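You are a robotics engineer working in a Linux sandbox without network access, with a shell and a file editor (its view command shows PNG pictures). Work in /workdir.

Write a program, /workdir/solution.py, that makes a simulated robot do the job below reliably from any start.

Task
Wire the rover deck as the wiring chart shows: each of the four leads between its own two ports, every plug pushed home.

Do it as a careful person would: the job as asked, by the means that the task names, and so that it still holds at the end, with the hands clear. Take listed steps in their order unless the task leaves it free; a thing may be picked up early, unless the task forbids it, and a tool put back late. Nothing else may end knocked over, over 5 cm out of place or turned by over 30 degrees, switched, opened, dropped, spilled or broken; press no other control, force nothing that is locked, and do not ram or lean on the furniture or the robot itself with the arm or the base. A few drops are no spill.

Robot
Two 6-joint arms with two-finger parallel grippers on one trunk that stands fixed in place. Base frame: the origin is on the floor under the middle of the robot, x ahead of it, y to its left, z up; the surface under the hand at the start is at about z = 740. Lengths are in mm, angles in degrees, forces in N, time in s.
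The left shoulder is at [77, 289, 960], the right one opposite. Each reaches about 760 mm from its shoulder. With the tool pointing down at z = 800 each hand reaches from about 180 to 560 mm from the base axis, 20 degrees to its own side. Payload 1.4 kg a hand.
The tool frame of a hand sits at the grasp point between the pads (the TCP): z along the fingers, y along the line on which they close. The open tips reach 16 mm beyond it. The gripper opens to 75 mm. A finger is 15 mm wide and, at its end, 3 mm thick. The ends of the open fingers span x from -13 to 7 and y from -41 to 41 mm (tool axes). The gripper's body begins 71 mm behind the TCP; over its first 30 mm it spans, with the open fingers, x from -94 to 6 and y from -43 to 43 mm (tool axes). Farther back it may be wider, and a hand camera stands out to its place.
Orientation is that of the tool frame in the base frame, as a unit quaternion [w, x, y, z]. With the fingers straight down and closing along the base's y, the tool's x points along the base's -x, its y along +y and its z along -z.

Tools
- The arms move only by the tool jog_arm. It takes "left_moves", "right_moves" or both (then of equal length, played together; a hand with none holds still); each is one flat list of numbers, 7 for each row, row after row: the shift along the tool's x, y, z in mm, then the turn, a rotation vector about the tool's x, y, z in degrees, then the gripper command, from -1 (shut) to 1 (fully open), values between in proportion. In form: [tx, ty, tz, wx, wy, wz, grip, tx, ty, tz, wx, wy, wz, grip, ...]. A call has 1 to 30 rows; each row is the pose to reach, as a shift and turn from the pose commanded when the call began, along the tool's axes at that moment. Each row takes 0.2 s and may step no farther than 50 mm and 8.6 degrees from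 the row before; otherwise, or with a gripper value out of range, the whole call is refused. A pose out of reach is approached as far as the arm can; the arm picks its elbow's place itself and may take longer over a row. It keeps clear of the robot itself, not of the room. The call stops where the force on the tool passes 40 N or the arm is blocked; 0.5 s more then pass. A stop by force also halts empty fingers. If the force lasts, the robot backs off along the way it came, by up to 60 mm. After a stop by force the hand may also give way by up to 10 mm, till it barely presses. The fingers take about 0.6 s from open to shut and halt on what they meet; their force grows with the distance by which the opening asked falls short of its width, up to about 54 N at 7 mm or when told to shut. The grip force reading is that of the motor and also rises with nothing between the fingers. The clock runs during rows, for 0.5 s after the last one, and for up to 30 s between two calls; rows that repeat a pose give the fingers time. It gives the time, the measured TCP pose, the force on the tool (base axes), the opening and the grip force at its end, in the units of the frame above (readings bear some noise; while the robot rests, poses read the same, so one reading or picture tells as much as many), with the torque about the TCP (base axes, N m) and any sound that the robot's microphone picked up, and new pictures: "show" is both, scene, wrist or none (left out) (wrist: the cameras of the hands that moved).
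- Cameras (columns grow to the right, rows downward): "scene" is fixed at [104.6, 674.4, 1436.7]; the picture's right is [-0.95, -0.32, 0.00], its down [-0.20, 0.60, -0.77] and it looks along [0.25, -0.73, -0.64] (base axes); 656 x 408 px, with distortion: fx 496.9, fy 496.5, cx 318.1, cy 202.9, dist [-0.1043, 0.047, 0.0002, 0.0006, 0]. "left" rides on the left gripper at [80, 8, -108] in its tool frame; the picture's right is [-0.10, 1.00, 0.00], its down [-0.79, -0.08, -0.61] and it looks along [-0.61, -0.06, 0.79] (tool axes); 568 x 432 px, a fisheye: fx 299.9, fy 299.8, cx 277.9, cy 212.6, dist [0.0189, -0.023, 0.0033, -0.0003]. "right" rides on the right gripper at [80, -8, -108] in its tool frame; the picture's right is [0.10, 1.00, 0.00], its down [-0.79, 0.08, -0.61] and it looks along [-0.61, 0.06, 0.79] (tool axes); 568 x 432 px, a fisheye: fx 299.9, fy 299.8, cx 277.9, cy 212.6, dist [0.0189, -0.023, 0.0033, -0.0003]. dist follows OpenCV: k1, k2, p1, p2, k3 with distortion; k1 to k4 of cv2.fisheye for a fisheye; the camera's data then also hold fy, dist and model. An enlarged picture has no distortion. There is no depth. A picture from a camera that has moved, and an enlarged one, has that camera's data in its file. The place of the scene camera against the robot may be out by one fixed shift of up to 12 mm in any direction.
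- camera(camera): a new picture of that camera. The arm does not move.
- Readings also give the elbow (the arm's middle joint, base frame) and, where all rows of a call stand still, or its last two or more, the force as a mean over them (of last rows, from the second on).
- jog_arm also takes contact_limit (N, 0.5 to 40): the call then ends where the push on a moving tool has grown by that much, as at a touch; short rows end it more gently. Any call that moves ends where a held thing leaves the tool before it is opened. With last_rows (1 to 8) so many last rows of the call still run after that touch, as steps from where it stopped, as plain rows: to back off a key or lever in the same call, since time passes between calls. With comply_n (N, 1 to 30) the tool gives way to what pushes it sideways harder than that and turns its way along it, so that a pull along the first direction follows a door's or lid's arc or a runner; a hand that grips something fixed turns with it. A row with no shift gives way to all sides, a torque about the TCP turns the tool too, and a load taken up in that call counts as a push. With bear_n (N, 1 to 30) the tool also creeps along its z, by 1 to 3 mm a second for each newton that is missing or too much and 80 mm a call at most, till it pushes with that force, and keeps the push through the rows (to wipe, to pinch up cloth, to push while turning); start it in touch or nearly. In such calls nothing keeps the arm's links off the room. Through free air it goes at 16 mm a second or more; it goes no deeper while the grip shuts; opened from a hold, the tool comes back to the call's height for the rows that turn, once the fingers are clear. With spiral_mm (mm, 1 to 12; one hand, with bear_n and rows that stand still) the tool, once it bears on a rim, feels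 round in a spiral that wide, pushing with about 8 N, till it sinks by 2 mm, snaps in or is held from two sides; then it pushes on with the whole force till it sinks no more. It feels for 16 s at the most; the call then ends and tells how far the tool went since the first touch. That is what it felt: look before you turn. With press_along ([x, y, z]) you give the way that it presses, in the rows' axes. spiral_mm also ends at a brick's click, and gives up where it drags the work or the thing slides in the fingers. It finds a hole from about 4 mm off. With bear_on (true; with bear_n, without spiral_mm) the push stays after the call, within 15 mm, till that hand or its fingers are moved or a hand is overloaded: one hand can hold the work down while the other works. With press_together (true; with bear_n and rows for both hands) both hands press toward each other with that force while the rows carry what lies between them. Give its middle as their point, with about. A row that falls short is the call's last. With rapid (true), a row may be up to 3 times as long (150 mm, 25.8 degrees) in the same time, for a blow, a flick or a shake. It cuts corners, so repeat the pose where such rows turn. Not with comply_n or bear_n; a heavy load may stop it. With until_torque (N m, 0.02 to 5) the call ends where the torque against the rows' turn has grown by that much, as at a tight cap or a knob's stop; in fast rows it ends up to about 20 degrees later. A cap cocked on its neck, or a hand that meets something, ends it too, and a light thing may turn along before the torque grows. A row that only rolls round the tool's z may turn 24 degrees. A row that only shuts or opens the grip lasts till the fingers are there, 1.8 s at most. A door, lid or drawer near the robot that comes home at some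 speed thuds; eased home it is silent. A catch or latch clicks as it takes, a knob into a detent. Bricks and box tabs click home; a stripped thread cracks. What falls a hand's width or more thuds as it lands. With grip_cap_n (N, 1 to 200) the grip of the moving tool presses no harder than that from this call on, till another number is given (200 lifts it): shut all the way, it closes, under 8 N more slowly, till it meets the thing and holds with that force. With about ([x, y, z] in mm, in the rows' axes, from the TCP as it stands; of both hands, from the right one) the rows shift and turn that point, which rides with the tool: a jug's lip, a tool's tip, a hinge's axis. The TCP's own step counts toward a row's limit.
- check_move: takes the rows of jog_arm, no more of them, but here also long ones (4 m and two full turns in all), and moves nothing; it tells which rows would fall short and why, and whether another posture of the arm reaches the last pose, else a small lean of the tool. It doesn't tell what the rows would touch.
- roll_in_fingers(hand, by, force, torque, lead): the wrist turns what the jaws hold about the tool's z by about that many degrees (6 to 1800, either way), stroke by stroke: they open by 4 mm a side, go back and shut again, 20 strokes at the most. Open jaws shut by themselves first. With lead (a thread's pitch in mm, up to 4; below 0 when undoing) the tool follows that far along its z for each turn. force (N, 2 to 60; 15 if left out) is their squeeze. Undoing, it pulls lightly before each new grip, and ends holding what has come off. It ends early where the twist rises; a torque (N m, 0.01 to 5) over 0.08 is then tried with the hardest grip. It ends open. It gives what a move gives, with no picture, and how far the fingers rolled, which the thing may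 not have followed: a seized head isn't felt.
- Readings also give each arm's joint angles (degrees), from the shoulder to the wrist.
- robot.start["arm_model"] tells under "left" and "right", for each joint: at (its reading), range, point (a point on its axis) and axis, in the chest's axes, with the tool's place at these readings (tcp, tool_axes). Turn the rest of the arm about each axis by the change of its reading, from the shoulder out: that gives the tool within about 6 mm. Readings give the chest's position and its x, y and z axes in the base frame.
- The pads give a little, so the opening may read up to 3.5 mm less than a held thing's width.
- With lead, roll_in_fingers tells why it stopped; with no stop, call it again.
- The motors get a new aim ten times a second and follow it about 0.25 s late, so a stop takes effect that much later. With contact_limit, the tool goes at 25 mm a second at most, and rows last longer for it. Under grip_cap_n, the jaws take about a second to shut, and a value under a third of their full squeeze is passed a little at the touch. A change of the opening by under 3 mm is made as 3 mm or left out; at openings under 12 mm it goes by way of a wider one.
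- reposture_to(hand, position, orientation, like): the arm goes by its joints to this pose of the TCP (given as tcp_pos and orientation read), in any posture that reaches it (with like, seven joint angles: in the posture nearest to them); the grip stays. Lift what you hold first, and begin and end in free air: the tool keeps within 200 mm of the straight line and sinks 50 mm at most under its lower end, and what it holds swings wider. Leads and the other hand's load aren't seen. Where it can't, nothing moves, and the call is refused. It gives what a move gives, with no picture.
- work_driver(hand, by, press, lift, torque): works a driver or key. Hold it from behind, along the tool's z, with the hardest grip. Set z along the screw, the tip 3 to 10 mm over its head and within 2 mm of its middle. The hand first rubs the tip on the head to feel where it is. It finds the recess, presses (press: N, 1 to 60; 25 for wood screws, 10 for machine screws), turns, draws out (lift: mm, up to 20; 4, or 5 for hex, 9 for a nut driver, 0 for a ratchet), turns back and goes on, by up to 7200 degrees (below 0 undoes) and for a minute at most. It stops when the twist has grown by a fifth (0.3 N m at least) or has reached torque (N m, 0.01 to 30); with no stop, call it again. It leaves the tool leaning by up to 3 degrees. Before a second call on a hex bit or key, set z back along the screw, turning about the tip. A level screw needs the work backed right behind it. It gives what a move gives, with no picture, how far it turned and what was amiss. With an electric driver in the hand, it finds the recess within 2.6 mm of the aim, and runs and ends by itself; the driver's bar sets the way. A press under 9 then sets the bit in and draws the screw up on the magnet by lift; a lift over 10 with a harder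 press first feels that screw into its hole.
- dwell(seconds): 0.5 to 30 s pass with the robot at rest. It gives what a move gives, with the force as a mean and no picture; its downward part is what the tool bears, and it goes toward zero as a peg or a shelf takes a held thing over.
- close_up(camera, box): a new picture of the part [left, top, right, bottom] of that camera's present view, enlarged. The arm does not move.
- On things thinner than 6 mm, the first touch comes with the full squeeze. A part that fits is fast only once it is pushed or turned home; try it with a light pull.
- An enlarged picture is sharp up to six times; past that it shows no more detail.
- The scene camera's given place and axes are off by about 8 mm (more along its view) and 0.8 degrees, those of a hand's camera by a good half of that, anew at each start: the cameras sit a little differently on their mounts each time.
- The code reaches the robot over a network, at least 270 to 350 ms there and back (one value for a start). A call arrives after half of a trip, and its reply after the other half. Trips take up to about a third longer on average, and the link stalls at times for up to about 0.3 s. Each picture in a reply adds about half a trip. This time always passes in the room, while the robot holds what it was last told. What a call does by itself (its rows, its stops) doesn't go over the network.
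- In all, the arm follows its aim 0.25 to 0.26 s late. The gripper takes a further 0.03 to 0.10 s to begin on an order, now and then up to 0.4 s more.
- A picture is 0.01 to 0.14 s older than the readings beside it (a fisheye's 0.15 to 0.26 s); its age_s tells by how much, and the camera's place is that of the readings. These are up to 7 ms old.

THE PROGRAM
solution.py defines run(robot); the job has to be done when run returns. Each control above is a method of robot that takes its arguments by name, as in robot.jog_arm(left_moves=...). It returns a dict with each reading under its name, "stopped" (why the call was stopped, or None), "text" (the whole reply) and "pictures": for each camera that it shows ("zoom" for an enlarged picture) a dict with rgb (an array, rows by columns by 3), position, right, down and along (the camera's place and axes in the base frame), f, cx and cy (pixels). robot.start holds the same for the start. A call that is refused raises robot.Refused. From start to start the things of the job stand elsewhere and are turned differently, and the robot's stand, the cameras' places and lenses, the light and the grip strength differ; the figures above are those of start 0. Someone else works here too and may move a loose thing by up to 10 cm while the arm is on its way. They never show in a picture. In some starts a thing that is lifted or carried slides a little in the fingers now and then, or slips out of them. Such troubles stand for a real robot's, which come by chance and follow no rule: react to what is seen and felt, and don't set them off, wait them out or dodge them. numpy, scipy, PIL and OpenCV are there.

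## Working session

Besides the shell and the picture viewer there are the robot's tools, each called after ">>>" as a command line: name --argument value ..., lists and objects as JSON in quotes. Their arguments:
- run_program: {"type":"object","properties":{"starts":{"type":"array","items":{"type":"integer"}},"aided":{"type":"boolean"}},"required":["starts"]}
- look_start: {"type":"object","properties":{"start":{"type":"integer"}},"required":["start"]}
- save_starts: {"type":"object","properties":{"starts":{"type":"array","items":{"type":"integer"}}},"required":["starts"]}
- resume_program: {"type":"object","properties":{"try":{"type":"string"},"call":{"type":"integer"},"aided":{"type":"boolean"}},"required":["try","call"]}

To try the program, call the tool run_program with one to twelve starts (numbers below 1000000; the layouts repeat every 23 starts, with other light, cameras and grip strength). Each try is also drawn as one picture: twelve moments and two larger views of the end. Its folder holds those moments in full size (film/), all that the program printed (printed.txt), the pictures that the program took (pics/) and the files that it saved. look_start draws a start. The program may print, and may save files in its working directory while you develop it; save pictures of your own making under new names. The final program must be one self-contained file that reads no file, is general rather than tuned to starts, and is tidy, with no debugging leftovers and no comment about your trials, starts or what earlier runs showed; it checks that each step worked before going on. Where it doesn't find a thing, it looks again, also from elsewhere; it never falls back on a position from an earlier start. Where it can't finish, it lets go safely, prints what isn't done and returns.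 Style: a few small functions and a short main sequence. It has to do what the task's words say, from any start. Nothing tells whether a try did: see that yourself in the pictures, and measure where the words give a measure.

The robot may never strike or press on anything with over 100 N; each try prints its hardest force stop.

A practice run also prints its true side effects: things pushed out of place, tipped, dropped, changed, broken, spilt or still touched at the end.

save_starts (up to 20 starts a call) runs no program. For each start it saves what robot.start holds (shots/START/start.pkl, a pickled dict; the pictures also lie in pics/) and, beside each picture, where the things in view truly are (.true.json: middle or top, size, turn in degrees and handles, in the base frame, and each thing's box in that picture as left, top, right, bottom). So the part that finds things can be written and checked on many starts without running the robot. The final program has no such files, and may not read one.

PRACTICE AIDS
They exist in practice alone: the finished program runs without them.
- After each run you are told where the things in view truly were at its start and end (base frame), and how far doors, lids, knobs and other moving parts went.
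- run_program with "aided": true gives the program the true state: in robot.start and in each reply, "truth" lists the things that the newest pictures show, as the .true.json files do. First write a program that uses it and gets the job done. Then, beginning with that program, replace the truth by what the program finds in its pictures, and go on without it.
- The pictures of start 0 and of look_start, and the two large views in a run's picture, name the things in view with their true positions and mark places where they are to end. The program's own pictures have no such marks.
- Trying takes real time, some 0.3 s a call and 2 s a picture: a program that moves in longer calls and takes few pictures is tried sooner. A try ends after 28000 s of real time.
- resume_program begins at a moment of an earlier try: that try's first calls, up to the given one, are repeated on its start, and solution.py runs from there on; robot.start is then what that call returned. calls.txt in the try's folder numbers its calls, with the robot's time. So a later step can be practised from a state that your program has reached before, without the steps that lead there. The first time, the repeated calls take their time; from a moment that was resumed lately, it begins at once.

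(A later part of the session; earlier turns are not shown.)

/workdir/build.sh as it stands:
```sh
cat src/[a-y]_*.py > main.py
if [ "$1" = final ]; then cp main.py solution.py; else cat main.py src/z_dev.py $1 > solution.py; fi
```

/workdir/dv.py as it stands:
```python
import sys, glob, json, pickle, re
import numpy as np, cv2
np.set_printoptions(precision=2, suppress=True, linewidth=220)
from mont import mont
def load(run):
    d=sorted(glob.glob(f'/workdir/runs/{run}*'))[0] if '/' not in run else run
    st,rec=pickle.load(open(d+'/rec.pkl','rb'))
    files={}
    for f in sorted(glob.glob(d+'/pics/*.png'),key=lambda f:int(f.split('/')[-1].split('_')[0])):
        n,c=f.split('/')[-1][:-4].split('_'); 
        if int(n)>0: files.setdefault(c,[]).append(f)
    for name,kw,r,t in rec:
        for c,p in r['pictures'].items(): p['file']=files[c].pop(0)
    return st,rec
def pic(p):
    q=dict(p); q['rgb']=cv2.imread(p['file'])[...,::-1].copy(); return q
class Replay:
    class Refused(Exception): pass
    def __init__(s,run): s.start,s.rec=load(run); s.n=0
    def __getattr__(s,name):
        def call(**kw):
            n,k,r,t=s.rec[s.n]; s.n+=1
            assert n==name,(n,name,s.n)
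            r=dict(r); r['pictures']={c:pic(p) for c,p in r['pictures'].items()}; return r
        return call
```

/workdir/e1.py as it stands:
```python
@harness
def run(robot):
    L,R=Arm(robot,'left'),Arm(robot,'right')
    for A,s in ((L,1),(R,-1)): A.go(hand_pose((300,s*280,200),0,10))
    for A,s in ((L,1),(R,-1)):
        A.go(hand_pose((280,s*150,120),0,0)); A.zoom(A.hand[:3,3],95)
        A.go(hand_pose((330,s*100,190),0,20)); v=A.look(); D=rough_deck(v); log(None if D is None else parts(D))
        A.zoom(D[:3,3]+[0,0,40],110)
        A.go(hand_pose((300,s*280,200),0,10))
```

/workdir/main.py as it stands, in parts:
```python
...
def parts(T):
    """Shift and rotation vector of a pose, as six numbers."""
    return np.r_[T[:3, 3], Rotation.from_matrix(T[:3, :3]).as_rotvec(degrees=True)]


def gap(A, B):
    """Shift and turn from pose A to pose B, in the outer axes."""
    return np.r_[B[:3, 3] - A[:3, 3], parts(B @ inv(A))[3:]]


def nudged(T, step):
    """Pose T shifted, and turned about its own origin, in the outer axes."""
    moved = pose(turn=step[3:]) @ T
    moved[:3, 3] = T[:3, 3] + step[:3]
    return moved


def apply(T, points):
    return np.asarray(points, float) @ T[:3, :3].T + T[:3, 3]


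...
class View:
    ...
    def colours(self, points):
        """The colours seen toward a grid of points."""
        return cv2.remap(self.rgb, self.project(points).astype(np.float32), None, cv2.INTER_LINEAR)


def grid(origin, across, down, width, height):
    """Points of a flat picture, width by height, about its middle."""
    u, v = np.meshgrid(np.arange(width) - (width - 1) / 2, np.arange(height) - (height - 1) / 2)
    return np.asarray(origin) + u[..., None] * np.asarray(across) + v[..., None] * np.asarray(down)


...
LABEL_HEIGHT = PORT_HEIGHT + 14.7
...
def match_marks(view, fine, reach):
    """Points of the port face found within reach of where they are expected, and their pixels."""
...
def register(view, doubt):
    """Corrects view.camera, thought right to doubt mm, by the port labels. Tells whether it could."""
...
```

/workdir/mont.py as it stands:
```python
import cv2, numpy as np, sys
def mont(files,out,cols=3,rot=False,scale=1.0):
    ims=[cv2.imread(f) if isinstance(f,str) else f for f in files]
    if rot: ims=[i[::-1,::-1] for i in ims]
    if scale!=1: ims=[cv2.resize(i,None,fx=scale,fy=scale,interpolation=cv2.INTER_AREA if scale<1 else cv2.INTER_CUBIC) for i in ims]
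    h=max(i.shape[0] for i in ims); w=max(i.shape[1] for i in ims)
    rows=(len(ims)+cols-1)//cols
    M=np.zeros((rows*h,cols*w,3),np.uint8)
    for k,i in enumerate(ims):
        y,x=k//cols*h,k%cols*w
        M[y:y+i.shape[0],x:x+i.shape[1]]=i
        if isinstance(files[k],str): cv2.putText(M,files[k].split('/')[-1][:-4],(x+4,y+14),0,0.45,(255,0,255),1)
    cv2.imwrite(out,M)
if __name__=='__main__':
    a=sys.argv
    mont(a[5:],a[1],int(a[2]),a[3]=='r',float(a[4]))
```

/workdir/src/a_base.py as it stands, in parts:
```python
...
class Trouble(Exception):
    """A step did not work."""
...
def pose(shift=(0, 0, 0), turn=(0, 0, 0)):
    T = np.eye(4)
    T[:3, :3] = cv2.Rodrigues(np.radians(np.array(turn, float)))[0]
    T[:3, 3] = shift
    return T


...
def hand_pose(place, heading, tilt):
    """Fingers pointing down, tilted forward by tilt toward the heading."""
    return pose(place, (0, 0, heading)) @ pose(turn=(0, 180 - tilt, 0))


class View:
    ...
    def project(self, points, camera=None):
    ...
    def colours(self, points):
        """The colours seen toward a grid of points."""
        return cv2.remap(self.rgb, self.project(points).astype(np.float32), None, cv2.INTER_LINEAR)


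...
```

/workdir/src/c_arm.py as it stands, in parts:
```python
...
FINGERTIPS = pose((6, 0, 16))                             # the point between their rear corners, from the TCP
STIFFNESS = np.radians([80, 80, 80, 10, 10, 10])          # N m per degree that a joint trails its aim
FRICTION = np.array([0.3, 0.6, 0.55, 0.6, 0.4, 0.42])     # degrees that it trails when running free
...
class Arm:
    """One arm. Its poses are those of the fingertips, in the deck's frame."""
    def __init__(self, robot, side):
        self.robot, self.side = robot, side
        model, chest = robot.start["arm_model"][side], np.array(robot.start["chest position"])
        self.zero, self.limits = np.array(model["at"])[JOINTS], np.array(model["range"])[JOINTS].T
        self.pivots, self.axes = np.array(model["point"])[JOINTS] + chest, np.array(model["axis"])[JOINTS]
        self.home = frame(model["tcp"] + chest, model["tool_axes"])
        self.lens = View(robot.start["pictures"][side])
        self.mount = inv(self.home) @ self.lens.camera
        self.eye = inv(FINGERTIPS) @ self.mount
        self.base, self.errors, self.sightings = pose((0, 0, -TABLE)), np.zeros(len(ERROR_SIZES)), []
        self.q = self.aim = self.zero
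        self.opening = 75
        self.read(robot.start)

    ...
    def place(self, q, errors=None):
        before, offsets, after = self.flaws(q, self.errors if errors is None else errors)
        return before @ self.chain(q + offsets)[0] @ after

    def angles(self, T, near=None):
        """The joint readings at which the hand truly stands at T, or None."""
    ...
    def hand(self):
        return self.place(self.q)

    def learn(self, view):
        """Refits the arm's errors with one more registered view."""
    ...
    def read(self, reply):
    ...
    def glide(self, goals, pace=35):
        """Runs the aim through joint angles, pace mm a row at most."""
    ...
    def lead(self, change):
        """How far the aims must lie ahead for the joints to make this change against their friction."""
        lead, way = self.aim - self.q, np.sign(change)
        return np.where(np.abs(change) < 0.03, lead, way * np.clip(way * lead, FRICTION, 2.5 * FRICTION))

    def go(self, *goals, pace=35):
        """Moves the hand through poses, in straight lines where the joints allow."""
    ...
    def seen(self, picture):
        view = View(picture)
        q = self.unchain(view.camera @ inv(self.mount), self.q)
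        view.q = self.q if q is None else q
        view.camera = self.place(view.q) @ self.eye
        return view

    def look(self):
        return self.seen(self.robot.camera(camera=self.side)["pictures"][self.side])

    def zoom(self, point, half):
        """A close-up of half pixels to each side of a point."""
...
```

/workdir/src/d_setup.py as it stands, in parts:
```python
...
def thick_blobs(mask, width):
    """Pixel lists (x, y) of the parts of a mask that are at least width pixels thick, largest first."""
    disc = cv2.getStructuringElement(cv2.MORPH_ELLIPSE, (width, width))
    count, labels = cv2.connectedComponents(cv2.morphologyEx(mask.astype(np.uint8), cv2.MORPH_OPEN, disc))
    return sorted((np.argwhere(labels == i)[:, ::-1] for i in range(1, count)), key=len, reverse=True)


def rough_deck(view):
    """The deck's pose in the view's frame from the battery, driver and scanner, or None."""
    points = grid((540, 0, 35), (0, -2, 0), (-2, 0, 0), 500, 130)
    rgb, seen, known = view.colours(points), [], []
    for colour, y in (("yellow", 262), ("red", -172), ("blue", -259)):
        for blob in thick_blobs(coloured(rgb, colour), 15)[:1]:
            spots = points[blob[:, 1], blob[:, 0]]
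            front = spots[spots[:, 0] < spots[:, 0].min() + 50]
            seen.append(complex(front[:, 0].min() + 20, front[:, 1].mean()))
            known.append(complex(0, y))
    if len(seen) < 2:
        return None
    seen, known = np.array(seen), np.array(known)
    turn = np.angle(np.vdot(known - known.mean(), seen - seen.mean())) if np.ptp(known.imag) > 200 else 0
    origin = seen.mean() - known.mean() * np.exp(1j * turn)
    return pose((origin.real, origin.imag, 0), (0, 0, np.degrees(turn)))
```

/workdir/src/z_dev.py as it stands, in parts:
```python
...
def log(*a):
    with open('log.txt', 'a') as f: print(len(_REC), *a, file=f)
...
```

View /workdir/v/a.png

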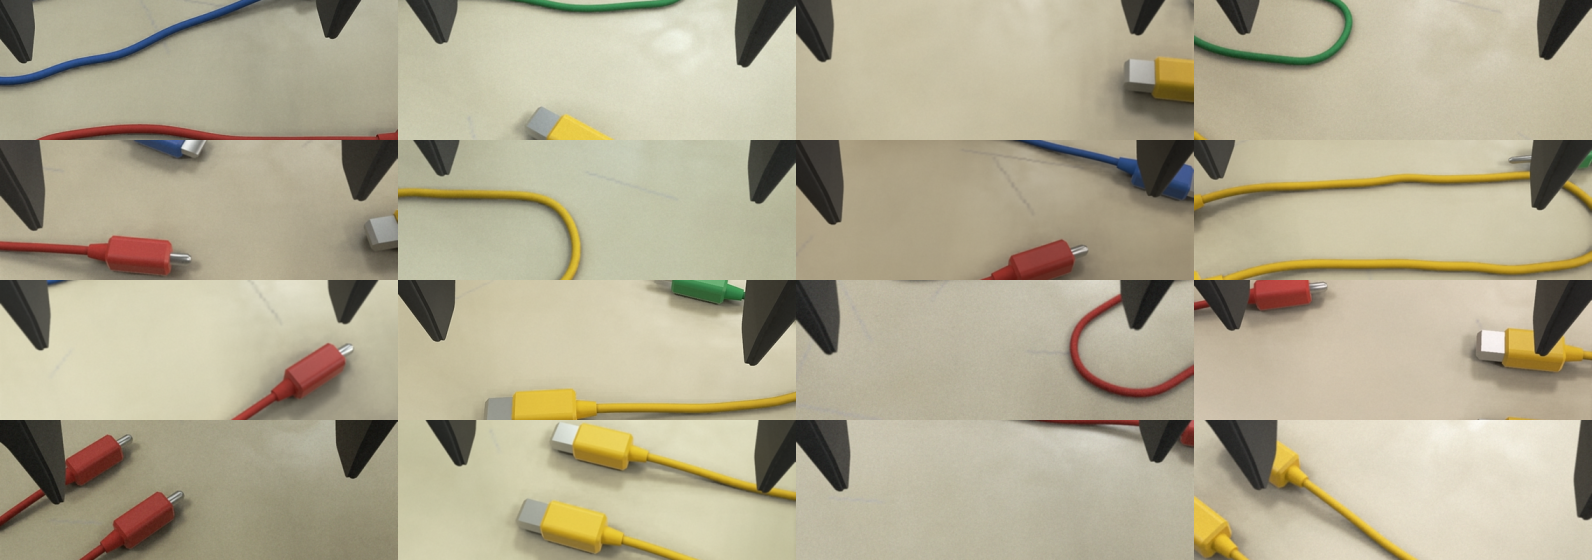

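View /workdir/v/b.png

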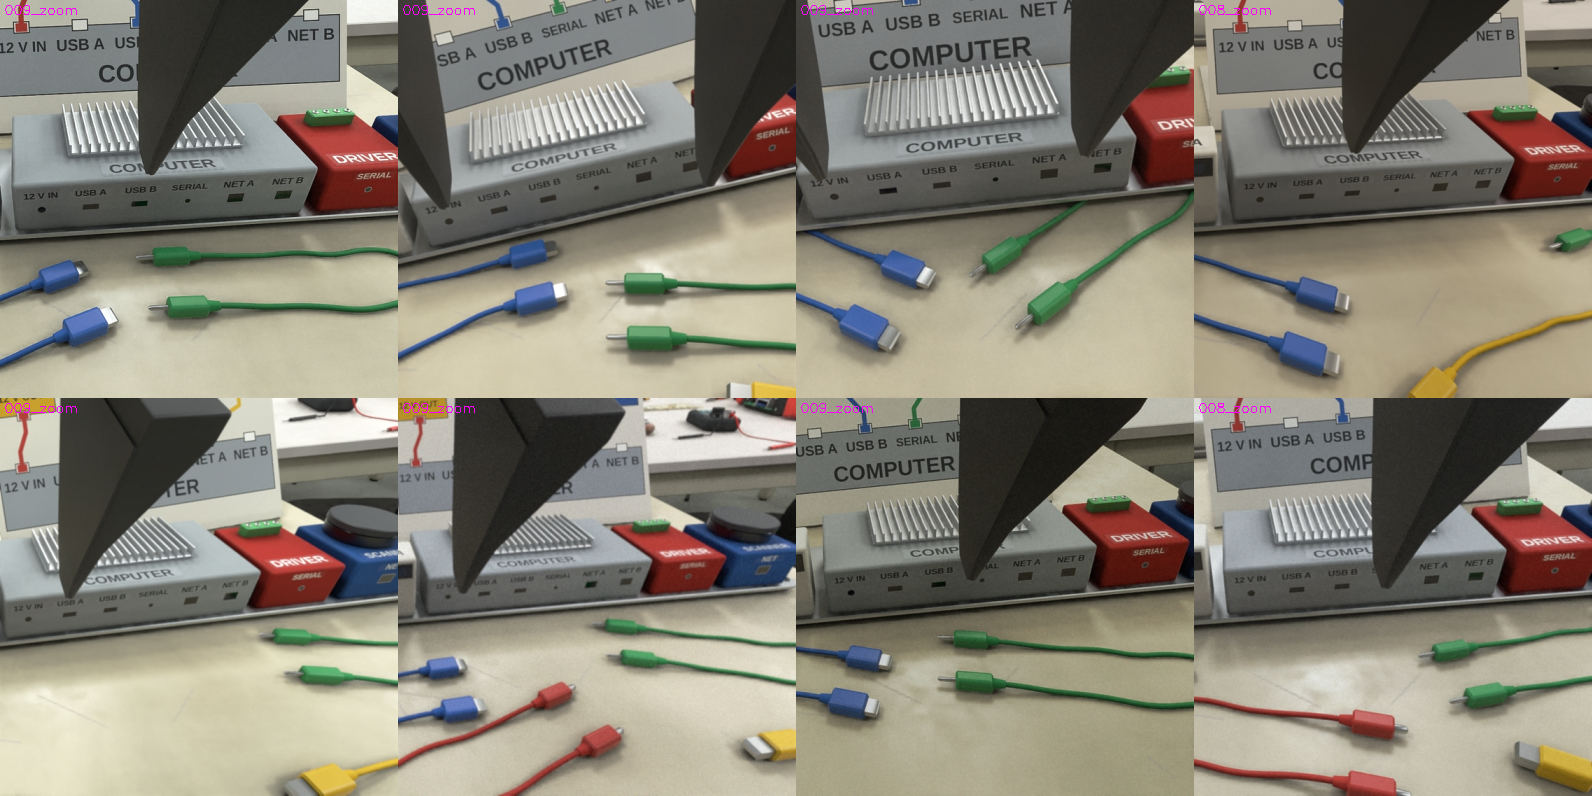

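```bash
cd /workdir; cat >> src/d_setup.py <<'EOF'
def first_fix(view):
    """Registers a view whose distance from the deck is little known."""
    guess, tried = view.camera, []
    for scale in (1, 0.94, 1.06, 0.88, 1.13, 0.82, 1.2):
        view.camera = nudged(guess, np.r_[(scale - 1) * (guess[:3, 3] - [0, 0, LABEL_HEIGHT]), 0, 0, 0])
        tried.append((len(match_marks(view, False, 45)[0]), view.camera))
    for _, view.camera in sorted(tried, key=lambda t: -t[0])[:3]:
        if register(view, 42):
            return True
    return False


def fingertips(view, eye):
    """The point between the open fingertips in the camera's axes, or None."""
    tips = inv(eye)
    across = tips[:3, 1]
    down = np.cross(across, tips[:3, 3])
    down *= np.sign(down @ tips[:3, 2]) / norm(down)
    view.camera, rays = np.eye(4), []
    for side in (1, -1):
        points = grid(tips[:3, 3] + side * FINGER_SPAN / 2 * across, across / 10, down / 10, 260, 260)
        rgb = cv2.GaussianBlur(view.colours(points), (0, 0), 1.2)
        value = rgb.max(2)
        dark = (value < np.percentile(value, [3, 70]).mean()) & (np.ptp(rgb, axis=2) < 30)
        blobs = [blob for blob in thick_blobs(dark, 9) if blob[:, 1].min() == 0]
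        if not blobs:
            return None
        end = blobs[0][blobs[0][:, 1] > blobs[0][:, 1].max() - 8]
        if end[:, 1].max() > 250 or np.ptp(end[:, 0]) > 45:
            return None
        rays.append(points[end[:, 1].max(), round(end[:, 0].mean())])
    ranges, miss = np.linalg.lstsq(np.transpose([rays[0], -rays[1]]), across * FINGER_SPAN, rcond=None)[:2]
    return ranges @ rays / 2 if miss[0] < 4 else None


EOF
sed -i 's/^STIFFNESS = /FINGER_SPAN = 77                                          # between the middles of the open tips\nSTIFFNESS = /' src/c_arm.py; sh build.sh e1.py; cat > t1.py <<'EOF'
from dv import *
from main import *
for s in (0,5,6,8,12,14,17,22):
    rb=Replay(f'runs/006_start{s}'); rec=rb.rec
    for side,i in (('left',3),('right',9)):
        A=Arm(rb,side)
        v=A.seen(pic(rec[i][2]['pictures']['zoom'])); t=fingertips(v,A.eye)
        v=A.seen(pic(rec[i+2][2]['pictures'][side])); D=rough_deck(v); A.base=inv(D)@A.base
        v=A.seen(pic(rec[i+3][2]['pictures']['zoom'])); c0=v.camera; ok=first_fix(v)
        print(s,side,'tips',None if t is None else apply(A.eye,t),ok,gap(c0,v.camera),len(match_marks(v,True,1)[0]),'deck',parts(inv(A.base)@c0@inv(v.camera)))
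EOF
time python3 t1.py
```

```text
0 left tips None True [ 23.06 -24.98  -9.43  -0.08   0.73   3.14] 39 deck [482.74  -6.5  752.66   0.09  -0.73  -2.12]
0 right tips [-1.15  1.69 -0.91] True [-24.78 -17.07  -9.38   1.87  -3.14   1.88] 38 deck [473.76  -9.08 731.86  -1.94   3.1    0.59]
5 left tips None True [ -6.31 -77.66 -12.67   5.94  -0.72   6.49] 36 deck [529.12  91.31 753.81  -5.98   0.1    5.39]
5 right tips [-2.9   0.43 -2.15] True [-34.72 -30.3  -12.2    2.2   -3.5    2.26] 35 deck [519.32  88.68 725.5   -2.3    3.43   1.27]
6 left tips None True [  8.52 -40.94 -11.41   3.48   0.67   3.41] 31 deck [472.96  74.25 755.91  -3.47  -0.72  -1.81]
6 right tips [ 0.68 -0.61 -6.48] True [ 57.29  21.08 -12.26  -0.89   2.1    1.73] 34 deck [479.21 115.45 765.25   0.95  -2.07   1.58]
8 left tips None True [-15.03  19.48 -11.28  -2.65  -2.69   2.24] 39 deck [473.96 -30.97 732.19   2.57   2.76   1.15]
8 right tips [ 3.51  3.76 -8.88] True [  5.3  -16.65 -14.42   0.33  -2.81   3.43] 33 deck [468.52 -53.09 741.53  -0.41   2.8   -0.52]
12 left tips [-1.53  0.23 -0.48] True [ 16.5  -87.11  -7.37   2.27   0.81   7.35] 29 deck [486.33 -66.08 758.28  -2.22  -0.95  -0.12]
12 right tips None True [-32.73 -16.07  -8.04   2.38  -4.04   2.  ] 34 deck [466.49 -67.17 728.22  -2.46   3.99   0.31]
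14 left tips None False [ 35.02 -27.5  -28.49   0.    -0.    -0.  ] 0 deck [487.56 -80.79 768.49   0.    -0.     3.52]
14 right tips [ 2.21  1.59 -2.95] True [-8.91  8.07 -7.06 -0.39 -0.37 -0.08] 32 deck [ 529.81 -105.68  745.14    0.4     0.36   -2.63]
17 left tips [-0.15 -2.61  5.07] True [-36.05 -13.46  -6.8    1.92  -3.06   2.12] 35 deck [520.63 -14.38 734.09  -1.94   3.05  -1.46]
17 right tips None True [ 10.46 -27.19  -5.35   2.71   1.68   3.  ] 33 deck [539.7   -2.87 750.61  -2.63  -1.8    2.21]
22 left tips [ 2.48 -2.15 -5.81] True [ -5.33  -7.67 -13.82   0.61  -0.78   0.96] 32 deck [525.15 -10.36 750.76  -0.61   0.78  -1.28]
22 right tips None True [-20.93  30.09 -11.39  -1.83  -2.27  -1.9 ] 34 deck [512.08   1.82 742.97   1.86   2.25   0.28]
real	0m9.755s
user	0m9.815s
sys	0m0.111s
```

```bash
cd /workdir; cat > t2.py <<'EOF'
from dv import *
import main
from main import *
ims=[]
tb=main.thick_blobs
def spy(m,w): ims.append(cv2.cvtColor(m.astype(np.uint8)*255,cv2.COLOR_GRAY2BGR)); return tb(m,w)
main.thick_blobs=spy
ls=np.linalg.lstsq
def spy2(*a,**k): r=ls(*a,**k); print(r[:2]); return r
np.linalg.lstsq=spy2
for s in (0,5,6,8,12,14,17,22):
    rb=Replay(f'runs/006_start{s}'); rec=rb.rec
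    for side,i in (('left',3),('right',9)):
        A=Arm(rb,side)
        v=A.seen(pic(rec[i][2]['pictures']['zoom'])); t=fingertips(v,A.eye)
mont(ims,'v/a.png',10,scale=0.5)
EOF
python3 t2.py
```

```text
(array([1., 1.]), array([0.36]))
(array([1., 1.]), array([0.01]))
(array([0.96, 0.96]), array([0.04]))
(array([0.93, 0.93]), array([0.43]))
(array([1., 1.]), array([0.]))
(array([0.97, 0.97]), array([0.24]))
(array([1.03, 1.03]), array([0.01]))
(array([0.96, 0.96]), array([0.23]))
```

View /workdir/v/a.png

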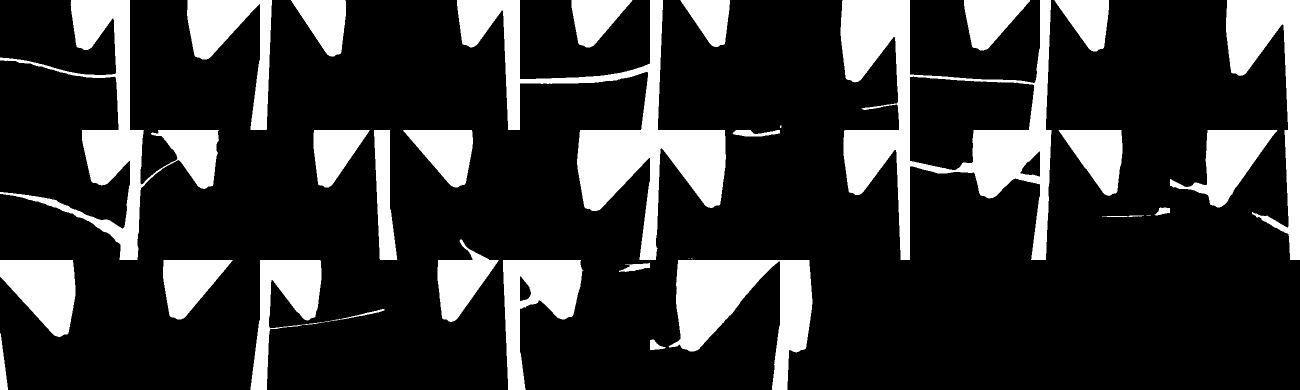

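```bash
cd /workdir; python3 - <<'EOF'
s=open('src/a_base.py').read()
s=s.replace("""        return cv2.remap(self.rgb, self.project(points).astype(np.float32), None, cv2.INTER_LINEAR)
""","""        return self.sample(self.project(points))

    def sample(self, pixels):
        return cv2.remap(self.rgb, pixels.astype(np.float32), None, cv2.INTER_LINEAR, borderValue=(150,) * 3)
""")
open('src/a_base.py','w').write(s)
EOF
cat >> src/d_setup.py <<'EOF'
def park(arm):
    """Lifts the hand and takes it out to its own side."""
    here = arm.hand
    up = nudged(here, np.r_[0, 0, max(0, 130 - here[2, 3]), 0, 0, 0])
    arm.go(*([up] if here[2, 3] < 125 else []), arm.place(arm.rest), pace=36)


def find_fingers(arm):
    """Measures where the camera sits against the fingertips, with the bare table behind them."""
    brightest, last = 0, None
    for x, y in ((280, 150), (300, 110), (270, 70), (290, 190), (310, 50), (260, 120)):
        arm.go(hand_pose((x, y * arm.outward, 130), 0, 0))
        view = arm.zoom(arm.hand[:3, 3], 112)
        view.rgb = brightest = np.maximum(view.rgb, brightest)
        tips = fingertips(view, arm.eye)
        if tips is not None and last is not None and norm(tips - last) < 0.7:
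            arm.eye = pose(-apply(arm.eye, tips)) @ arm.eye
            return
        last = tips
    raise Trouble(f"the {arm.side} camera doesn't show the fingertips")


def find_deck(arm):
    """Finds the deck and from then on takes its frame as the arm's."""
    robot_frame = arm.base
    for x, y, z in ((330, 60, 170), (300, 0, 150), (350, 130, 190), (280, 80, 210)):
        arm.go(arm.base @ inv(robot_frame) @ hand_pose((x, y * arm.outward, z), 0, 22))
        deck = rough_deck(arm.look(), arm.base @ inv(robot_frame))
        if deck is None:
            continue
        arm.base = inv(deck) @ robot_frame
        arm.go(hand_pose((-140, 20 * arm.outward, 125), 0, 28))
        view = arm.zoom((0, 0, LABEL_HEIGHT), 100)
        if first_fix(view):
            arm.learn(view)
            return
    raise Trouble(f"the {arm.side} camera doesn't show the deck")


def get_bearings(arm):
    """Learns the arm's errors from views of the labels in several postures."""
    find_fingers(arm)
    find_deck(arm)
    for x, y, z, heading, tilt in ((-70, 20, 90, 0, 35), (-80, 70, 85, -45, 25), (-110, 110, 110, 35, 20),
                                   (-60, 210, 80, 0, 35)):
        goal = hand_pose((x, y * arm.outward, z), heading * arm.outward, tilt)
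        if arm.angles(goal) is not None:
            arm.go(goal)
            view = arm.zoom((0, goal[1, 3] - x * np.tan(np.radians(heading * arm.outward)) / 2, LABEL_HEIGHT), 120)
            if register(view, 14):
                arm.learn(view)
    park(arm)


EOF
python3 - <<'EOF'
s=open('/workdir/src/d_setup.py').read()
s=s.replace('''def rough_deck(view):
    """The deck's pose in the view's frame from the battery, driver and scanner, or None."""''','''def rough_deck(view, robot_frame):
    """The deck's pose before the robot, from the battery, driver and scanner, or None."""''')
s=s.replace("rgb, seen, known = view.colours(points), [], []","rgb, seen, known = view.colours(apply(robot_frame, points)), [], []")
open('/workdir/src/d_setup.py','w').write(s)
s=open('/workdir/src/c_arm.py').read()
s=s.replace("""        self.robot, self.side = robot, side
""","""        self.robot, self.side, self.outward = robot, side, 1 if side == "left" else -1
""")
s=s.replace("""        self.opening = 75
""","""        self.rest = self.angles(hand_pose((270, 340 * self.outward, 190), 0, 0))
        self.opening = 75
""")
open('/workdir/src/c_arm.py','w').write(s)
EOF
cat > e2.py <<'EOF'
@harness
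def run(robot):
    L,R=Arm(robot,'left'),Arm(robot,'right')
    park(L); park(R)
    for A in (L,R):
        get_bearings(A); log(A.side,A.errors,parts(A.eye))
        for q,s in A.sightings: log('  ',gap(A.place(q),s))
    state=[]
    for A,plugs in ((L,[(296,44,-95),(436,90,-71)]),(R,[(403,4,88),(311,-135,64)])):
        for x,y,h in plugs:
            P=apply(pose(A.errors[:3])@A.base@pose((0,0,0),(0,0,-A.errors[3]*A.outward)),(x-(pose()[0,0]-1),y,746)); P[2]=6
            P=apply(inv(pose((482.3,13.9,740),(0,0,1.7))),(x,y,746))
            for dh,t,back in ((0,0,60),(0,30,35),(-h*0.9,0,60),(-h*0.9,25,45),(-h*1.6,10,50)):
                H=hand_pose(P,h+dh,t)@pose((0,0,-back))
                H[2,3]=max(H[2,3],50 if P[0]<-100 else 70)
                if A.angles(H) is None: continue
                A.go(nudged(A.hand,np.array([0,0,30,0,0,0])),nudged(H,np.array([0,0,30,0,0,0])),H); v=A.zoom(P,55); state.append((x,y,h,P,v.camera,len(_REC)-1))
        park(A)
    _pk.dump(state,open('state.pkl','wb'))
    # friction controller test
    L.go(hand_pose((-60,60,70),0,33))
    rng=np.random.default_rng(0)
    for k in range(8):
        G=hand_pose(np.array([-60,60,70])+rng.normal(0,[6,3,3]),0,33); end=L.angles(G)
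        for i in range(6):
            L.glide([end+L.lead(end-L.q)]); log('settle',k,i,gap(L.hand,G),'dq',end-L.q,'lead',L.aim-L.q)
EOF
sh build.sh e2.py
```

```text
(no output)
```

>>> run_program --starts '[0]'

```text
start 0: the program ran to its end; ended at 285 s after 132 calls; force stops 0; side effects: none; picture: runs/007_start0/film.png
truly, at the start (base frame, mm): red deck lead middle [283.0, 155.0, 743.0]; red plug middle [250.0, 48.0, 746.0], turned 175.0 degrees; red plug middle [296.0, 44.0, 746.0], turned 175.0 degrees; blue deck lead middle [380.0, 186.0, 743.0]; blue plug middle [393.0, 76.0, 746.0], turned -161.0 degrees; blue plug middle [436.0, 90.0, 746.0], turned -161.0 degrees; green deck lead middle [422.0, -109.0, 743.0]; green plug middle [403.0, 4.0, 746.0], turned -2.0 degrees; green plug middle [449.0, 2.0, 746.0], turned -2.0 degrees; yellow deck lead middle [237.0, -233.0, 742.0]; yellow plug middle [270.0, -115.0, 747.0], turned -26.0 degrees; yellow plug middle [311.0, -135.0, 747.0], turned -26.0 degrees
truly, at the end (base frame, mm): red deck lead middle [283.0, 155.0, 743.0]; red plug middle [250.0, 48.0, 746.0], turned 175.0 degrees; red plug middle [296.0, 44.0, 746.0], turned 175.0 degrees; blue deck lead middle [380.0, 186.0, 743.0]; blue plug middle [393.0, 76.0, 746.0], turned -161.0 degrees; blue plug middle [436.0, 90.0, 746.0], turned -161.0 degrees; green deck lead middle [422.0, -109.0, 743.0]; green plug middle [403.0, 4.0, 746.0], turned -2.0 degrees; green plug middle [449.0, 2.0, 746.0], turned -2.0 degrees; yellow deck lead middle [237.0, -233.0, 742.0]; yellow plug middle [270.0, -115.0, 747.0], turned -26.0 degrees; yellow plug middle [311.0, -135.0, 747.0], turned -26.0 degrees; wiring chart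 middle [739.0, -59.0, 873.0], turned -91.0 degrees
truly, parts that move: teal mailer right inner wall turns from 90 (shut) to 0 (open) degrees: 0 at the start, 0 to 0 on the way, 0 at the end; teal mailer right wall top turns from 90 (shut) to 0 (open) degrees: 0 at the start, 0 to 0 on the way, 0 at the end; teal mailer right front ear turns from 90 (shut) to 0 (open) degrees: -0 at the start, -0 to -0 on the way, -0 at the end; teal mailer right outer wall turns from 90 (shut) to 0 (open) degrees: -0 at the start, -0 to -0 on the way, -0 at the end
```

```bash
cd /workdir; D=$(ls -d runs/* | tail -1); cut -c1-200 $D/log.txt; python3 mont.py v/a.png 5 r 0.65 $(ls $D/pics/*_zoom.png | tail -20)
```

```text
19 left [ 16.61 -33.52  -4.12  -1.98  -0.32   0.43   0.24  -0.16   1.87  -0.09  -0.63  -0.39   0.96   0.29  -0.56  -0.15  -0.23  -0.11] [  75.55    4.21 -120.49  -28.38  -31.38   91.79]
19    [0.31 1.22 0.29 0.18 0.25 0.14]
19    [-0.62 -1.01 -0.14 -0.08 -0.09 -0.45]
19    [ 0.29  0.73  0.09  0.03 -0.14 -0.13]
19    [ 0.03 -0.95 -0.26 -0.02 -0.35  0.47]
36 right [-21.1  -34.22  -7.51   3.41  -0.96  -0.76  -2.7    0.85   0.85  -0.2   -0.94  -0.58   0.77  -0.03  -0.44  -0.21   0.01   0.04] [  74.57   -9.01 -122.95  -30.51  -27.71   81.11]
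36    [ 0.55  0.05 -0.39 -0.1  -0.28 -0.15]
36    [-0.72  0.88 -0.3   0.01 -0.06  0.22]
36    [ 0.13 -0.84  0.56 -0.02  0.12 -0.02]
36    [ 0.03 -0.09  0.1   0.11 -0.07 -0.07]
85 settle 0 0 [ 0.88 -0.93  1.5  -0.38 -0.22  0.16] dq [-0.03 -0.18 -0.01 -0.15 -0.09  0.2 ] lead [ 0.27  0.61 -0.62  0.45  0.51  0.82]
86 settle 0 1 [-1.77  1.26 -0.31  0.72  0.12 -0.36] dq [ 0.2  -0.04  0.05  0.42  0.36 -0.38] lead [-0.1  -0.64 -0.57 -0.18 -0.04  0.44]
87 settle 0 2 [ 1.26 -0.67  1.31 -0.13 -0.11  0.11] dq [-0.04  0.01 -0.32  0.17  0.    0.08] lead [ 0.26 -0.63  0.23  0.77  0.4  -0.34]
88 settle 0 3 [-0.8  -2.57 -0.08 -0.19 -0.21 -0.5 ] dq [ 0.31 -0.06  0.22 -0.51 -0.1  -0.18] lead [ 0.01 -0.69 -0.33  0.25  0.3   0.24]
89 settle 0 4 [ 0.07  0.48  1.44  0.15  0.25 -0.04] dq [-0.08 -0.04 -0.43  0.72 -0.09 -0.1 ] lead [ 0.22 -0.73  0.12  0.12 -0.49 -0.52]
90 settle 0 5 [ 0.32 -2.14  1.8  -0.1  -0.22  0.  ] dq [ 0.25 -0.05 -0.33  0.21  0.17  0.21] lead [-0.05 -0.78 -0.88  0.81 -0.32 -0.31]
91 settle 1 0 [ 0.56 -0.64 -1.29  0.01 -0.22  0.03] dq [ 0.09  0.21  0.1  -0.46  0.19  0.05] lead [ 0.39  0.81 -0.78  0.34  0.59  0.47]
92 settle 1 1 [ 0.97 -0.21  1.54 -0.15 -0.35 -0.25] dq [-0.05 -0.29  0.2  -0.4  -0.04 -0.33] lead [ 0.35  0.52  0.75 -1.    0.55  0.14]
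93 settle 1 2 [-1.18 -0.31  1.29  0.15 -0.01 -0.04] dq [ 0.2  -0.22 -0.02  0.36  0.18  0.09] lead [-0.1  -0.82  0.73 -0.64 -0.22 -0.33]
94 settle 1 3 [ 3.03 -2.36  2.89 -0.4  -0.56 -0.21] dq [-0.01 -0.1  -0.36 -0.32 -0.06 -0.23] lead [ 0.29 -0.92  0.37  0.28  0.34  0.19]
95 settle 1 4 [-0.35  1.84 -0.06  0.38  0.23  0.39] dq [-0.07  0.08 -0.24  0.67  0.28  0.23] lead [ 0.22 -0.84 -0.79  0.07 -0.12 -0.19]
96 settle 1 5 [-1.73 -0.73 -0.58  0.1   0.14 -0.29] dq [ 0.21 -0.02  0.14  0.04 -0.04 -0.08] lead [-0.09  0.58 -0.66  0.64  0.36  0.34]
97 settle 2 0 [-1.51  0.67 -1.24  0.25  0.12  0.1 ] dq [0.13 0.03 0.21 0.06 0.22 0.16] lead [-0.17  0.63 -0.44 -0.54 -0.18 -0.26]
98 settle 2 1 [ 2.91  0.02  1.54 -0.23 -0.48  0.08] dq [-0.21 -0.08 -0.08 -0.42  0.04 -0.18] lead [0.09 0.55 0.47 0.18 0.44 0.24]
99 settle 2 2 [-1.77 -0.3  -0.56  0.03  0.34  0.04] dq [ 0.11  0.03 -0.03  0.38 -0.09  0.24] lead [-0.19 -0.57 -0.58 -0.22  0.35 -0.18]
100 settle 2 3 [ 0.38  2.07 -1.37  0.02 -0.02  0.04] dq [-0.26 -0.02  0.42 -0.47 -0.08 -0.22] lead [ 0.04 -0.6  -0.16  0.13 -0.48  0.2 ]
101 settle 2 4 [-1.41  0.76 -1.74  0.21  0.11  0.21] dq [ 0.11  0.09  0.25 -0.03  0.24  0.25] lead [-0.19 -0.51  0.8  -0.63 -0.24 -0.17]
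102 settle 2 5 [ 1.9   0.14  1.96 -0.12 -0.01  0.11] dq [-0.21 -0.02 -0.49  0.4  -0.12 -0.05] lead [ 0.09  0.58  0.31 -0.23  0.28  0.37]
103 settle 3 0 [ 2.75 -2.28  5.79 -0.76 -0.9   0.16] dq [ 0.02 -0.76  0.   -0.38  0.08  0.17] lead [ 0.32 -1.36  0.55  0.22  0.48  0.59]
104 settle 3 1 [-0.22 -0.36 -1.31  0.14  0.15 -0.04] dq [ 0.06  0.29 -0.17  0.09  0.02  0.02] lead [ 0.38 -1.07  0.38 -0.51  0.5   0.61]
105 settle 3 2 [ 0.99 -0.43 -0.35 -0.08  0.02 -0.11] dq [-0.09  0.18 -0.18 -0.1  -0.15 -0.16] lead [ 0.29  0.78 -0.73  0.5   0.34  0.45]
106 settle 3 3 [-1.66 -0.32 -1.    0.19  0.03  0.21] dq [0.28 0.07 0.12 0.11 0.33 0.41] lead [-0.02  0.85 -0.61 -0.49 -0.07 -0.01]
107 settle 3 4 [ 1.56 -0.24  1.12 -0.18 -0.2   0.22] dq [-0.1  -0.02 -0.18 -0.03  0.05  0.12] lead [0.2  0.82 0.37 0.57 0.45 0.54]
108 settle 3 5 [ 0.27 -2.46  1.51 -0.26 -0.2  -0.28] dq [ 0.19 -0.1  -0.16 -0.09 -0.11 -0.05] lead [-0.11  0.73 -0.71  0.49  0.34  0.49]
109 settle 4 0 [ 1.04 -3.33  3.99 -0.4  -0.32 -0.21] dq [ 0.21 -0.31 -0.48  0.28 -0.09  0.06] lead [ 0.51 -0.91  0.07 -0.32  0.31  0.54]
110 settle 4 1 [ 3.22  1.34  1.15 -0.04 -0.44  0.14] dq [-0.34 -0.06 -0.04 -0.37  0.14 -0.31] lead [ 0.18 -0.96 -0.59  0.23 -0.26  0.23]
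111 settle 4 2 [-0.81 -0.67 -0.99 -0.11  0.17  0.01] dq [ 0.06  0.12  0.03 -0.03 -0.14  0.16] lead [-0.24 -0.85 -0.56 -0.63  0.26 -0.26]
112 settle 4 3 [-0.01  1.6  -0.38  0.18  0.16  0.21] dq [-0.14  0.04 -0.03  0.26  0.06  0.05] lead [ 0.16  0.64 -0.6  -0.37 -0.34  0.47]
113 settle 4 4 [-0.79 -1.08 -0.51 -0.16  0.07 -0.25] dq [ 0.1   0.    0.13 -0.21 -0.21 -0.07] lead [-0.2   0.64 -0.47  0.39  0.19  0.4 ]
114 settle 4 5 [ 0.31  1.22 -0.39 -0.13  0.06  0.48] dq [-0.19 -0.02  0.11 -0.01  0.01  0.34] lead [ 0.11  0.62  0.66 -0.61 -0.39 -0.08]
115 settle 5 0 [-0.32  0.62 -0.3  -0.14  0.15  0.12] dq [-0.12 -0.06  0.13 -0.   -0.19  0.09] lead [-0.42  0.56 -0.42  0.6  -0.59 -0.33]
116 settle 5 1 [ 0.   -0.7  -0.21  0.1  -0.21 -0.3 ] dq [ 0.15  0.01  0.12 -0.32  0.12 -0.24] lead [-0.28 -0.59  0.67  0.28 -0.47  0.18]
117 settle 5 2 [ 0.28  0.71 -0.4  -0.17  0.15  0.23] dq [-0.19  0.03  0.02  0.01 -0.19  0.14] lead [ 0.11 -0.56  0.69 -0.59  0.21 -0.28]
118 settle 5 3 [-1.05 -0.38  0.31  0.18  0.04 -0.15] dq [ 0.18 -0.06 -0.02  0.21  0.11 -0.03] lead [-0.12 -0.62  0.67 -0.37 -0.29  0.39]
119 settle 5 4 [ 1.74 -0.11  0.66 -0.22 -0.09 -0.03] dq [-0.21  0.03 -0.16 -0.14 -0.2  -0.17] lead [ 0.09 -0.6   0.51  0.46  0.2   0.22]
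120 settle 5 5 [-2.91  1.57 -2.12  0.37  0.25  0.02] dq [ 0.16 -0.06  0.54 -0.01  0.19  0.11] lead [-0.14 -0.66 -0.01 -0.61 -0.21 -0.31]
121 settle 6 0 [-1.12  0.9  -1.63  0.34  0.49 -0.22] dq [-0.05  0.26 -0.17  0.43 -0.16 -0.24] lead [-0.35  0.86 -0.72 -0.18 -0.56 -0.66]
122 settle 6 1 [ 0.16 -0.11  0.98 -0.14 -0.22 -0.25] dq [-0.02 -0.28  0.29 -0.36 -0.1  -0.27] lead [-0.36  0.58 -0.44  0.24 -0.65 -0.92]
123 settle 6 2 [-0.93  0.67 -0.26  0.04 -0.13  0.4 ] dq [ 0.1  -0.16  0.34 -0.12  0.32  0.42] lead [-0.26 -0.76  0.89 -0.72 -0.33 -0.5 ]
124 settle 6 3 [ 1.24  1.55  1.49  0.1  -0.12  0.18] dq [-0.21 -0.17 -0.1   0.2   0.12 -0.1 ] lead [ 0.09 -0.93  0.8  -0.53  0.52  0.32]
125 settle 6 4 [-0.81 -1.17 -0.47 -0.06  0.13 -0.1 ] dq [ 0.14  0.1  -0.08  0.08 -0.09  0.1 ] lead [-0.16 -0.83 -0.63  0.68  0.43 -0.32]
126 settle 6 5 [ 1.52  0.99  0.2  -0.09 -0.11  0.  ] dq [-0.26 -0.02  0.04 -0.25 -0.12 -0.24] lead [ 0.04  0.58 -0.59  0.43 -0.52  0.18]
127 settle 7 0 [-0.49 -1.19 -1.07 -0.06 -0.01 -0.11] dq [ 0.15  0.14  0.07 -0.24 -0.01  0.06] lead [-0.15  0.74 -0.52  0.36 -0.53 -0.36]
128 settle 7 1 [ 0.63  2.06  0.72  0.2  -0.13  0.21] dq [-0.16 -0.18  0.12  0.06  0.23 -0.07] lead [ 0.14  0.57  0.67 -0.54 -0.3   0.35]
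129 settle 7 2 [ 1.3  -3.71  1.75 -0.53 -0.33 -0.12] dq [ 0.2   0.02 -0.33 -0.22 -0.16  0.17] lead [-0.1  -0.58  0.34  0.38  0.24 -0.25]
130 settle 7 3 [ 0.49  1.14  0.52  0.15  0.02 -0.04] dq [-0.13 -0.06 -0.06  0.16  0.02 -0.21] lead [ 0.17 -0.64 -0.61 -0.44 -0.38  0.21]
131 settle 7 4 [ 0.17 -1.61  0.79 -0.14 -0.23 -0.25] dq [ 0.16 -0.08  0.02 -0.24 -0.02 -0.1 ] lead [-0.14 -0.72 -0.59  0.36 -0.39 -0.52]
132 settle 7 5 [-0.04  1.33 -0.36  0.09  0.12  0.18] dq [-0.13  0.    0.03  0.14  0.02  0.05] lead [ 0.17 -0.72 -0.56 -0.46 -0.38 -0.47]
132 real time 195.73929595947266 cpu 4.208292351 {'close_up': (34, 40), 'camera': (2, 2), 'jog_arm': (96, 150)}
```

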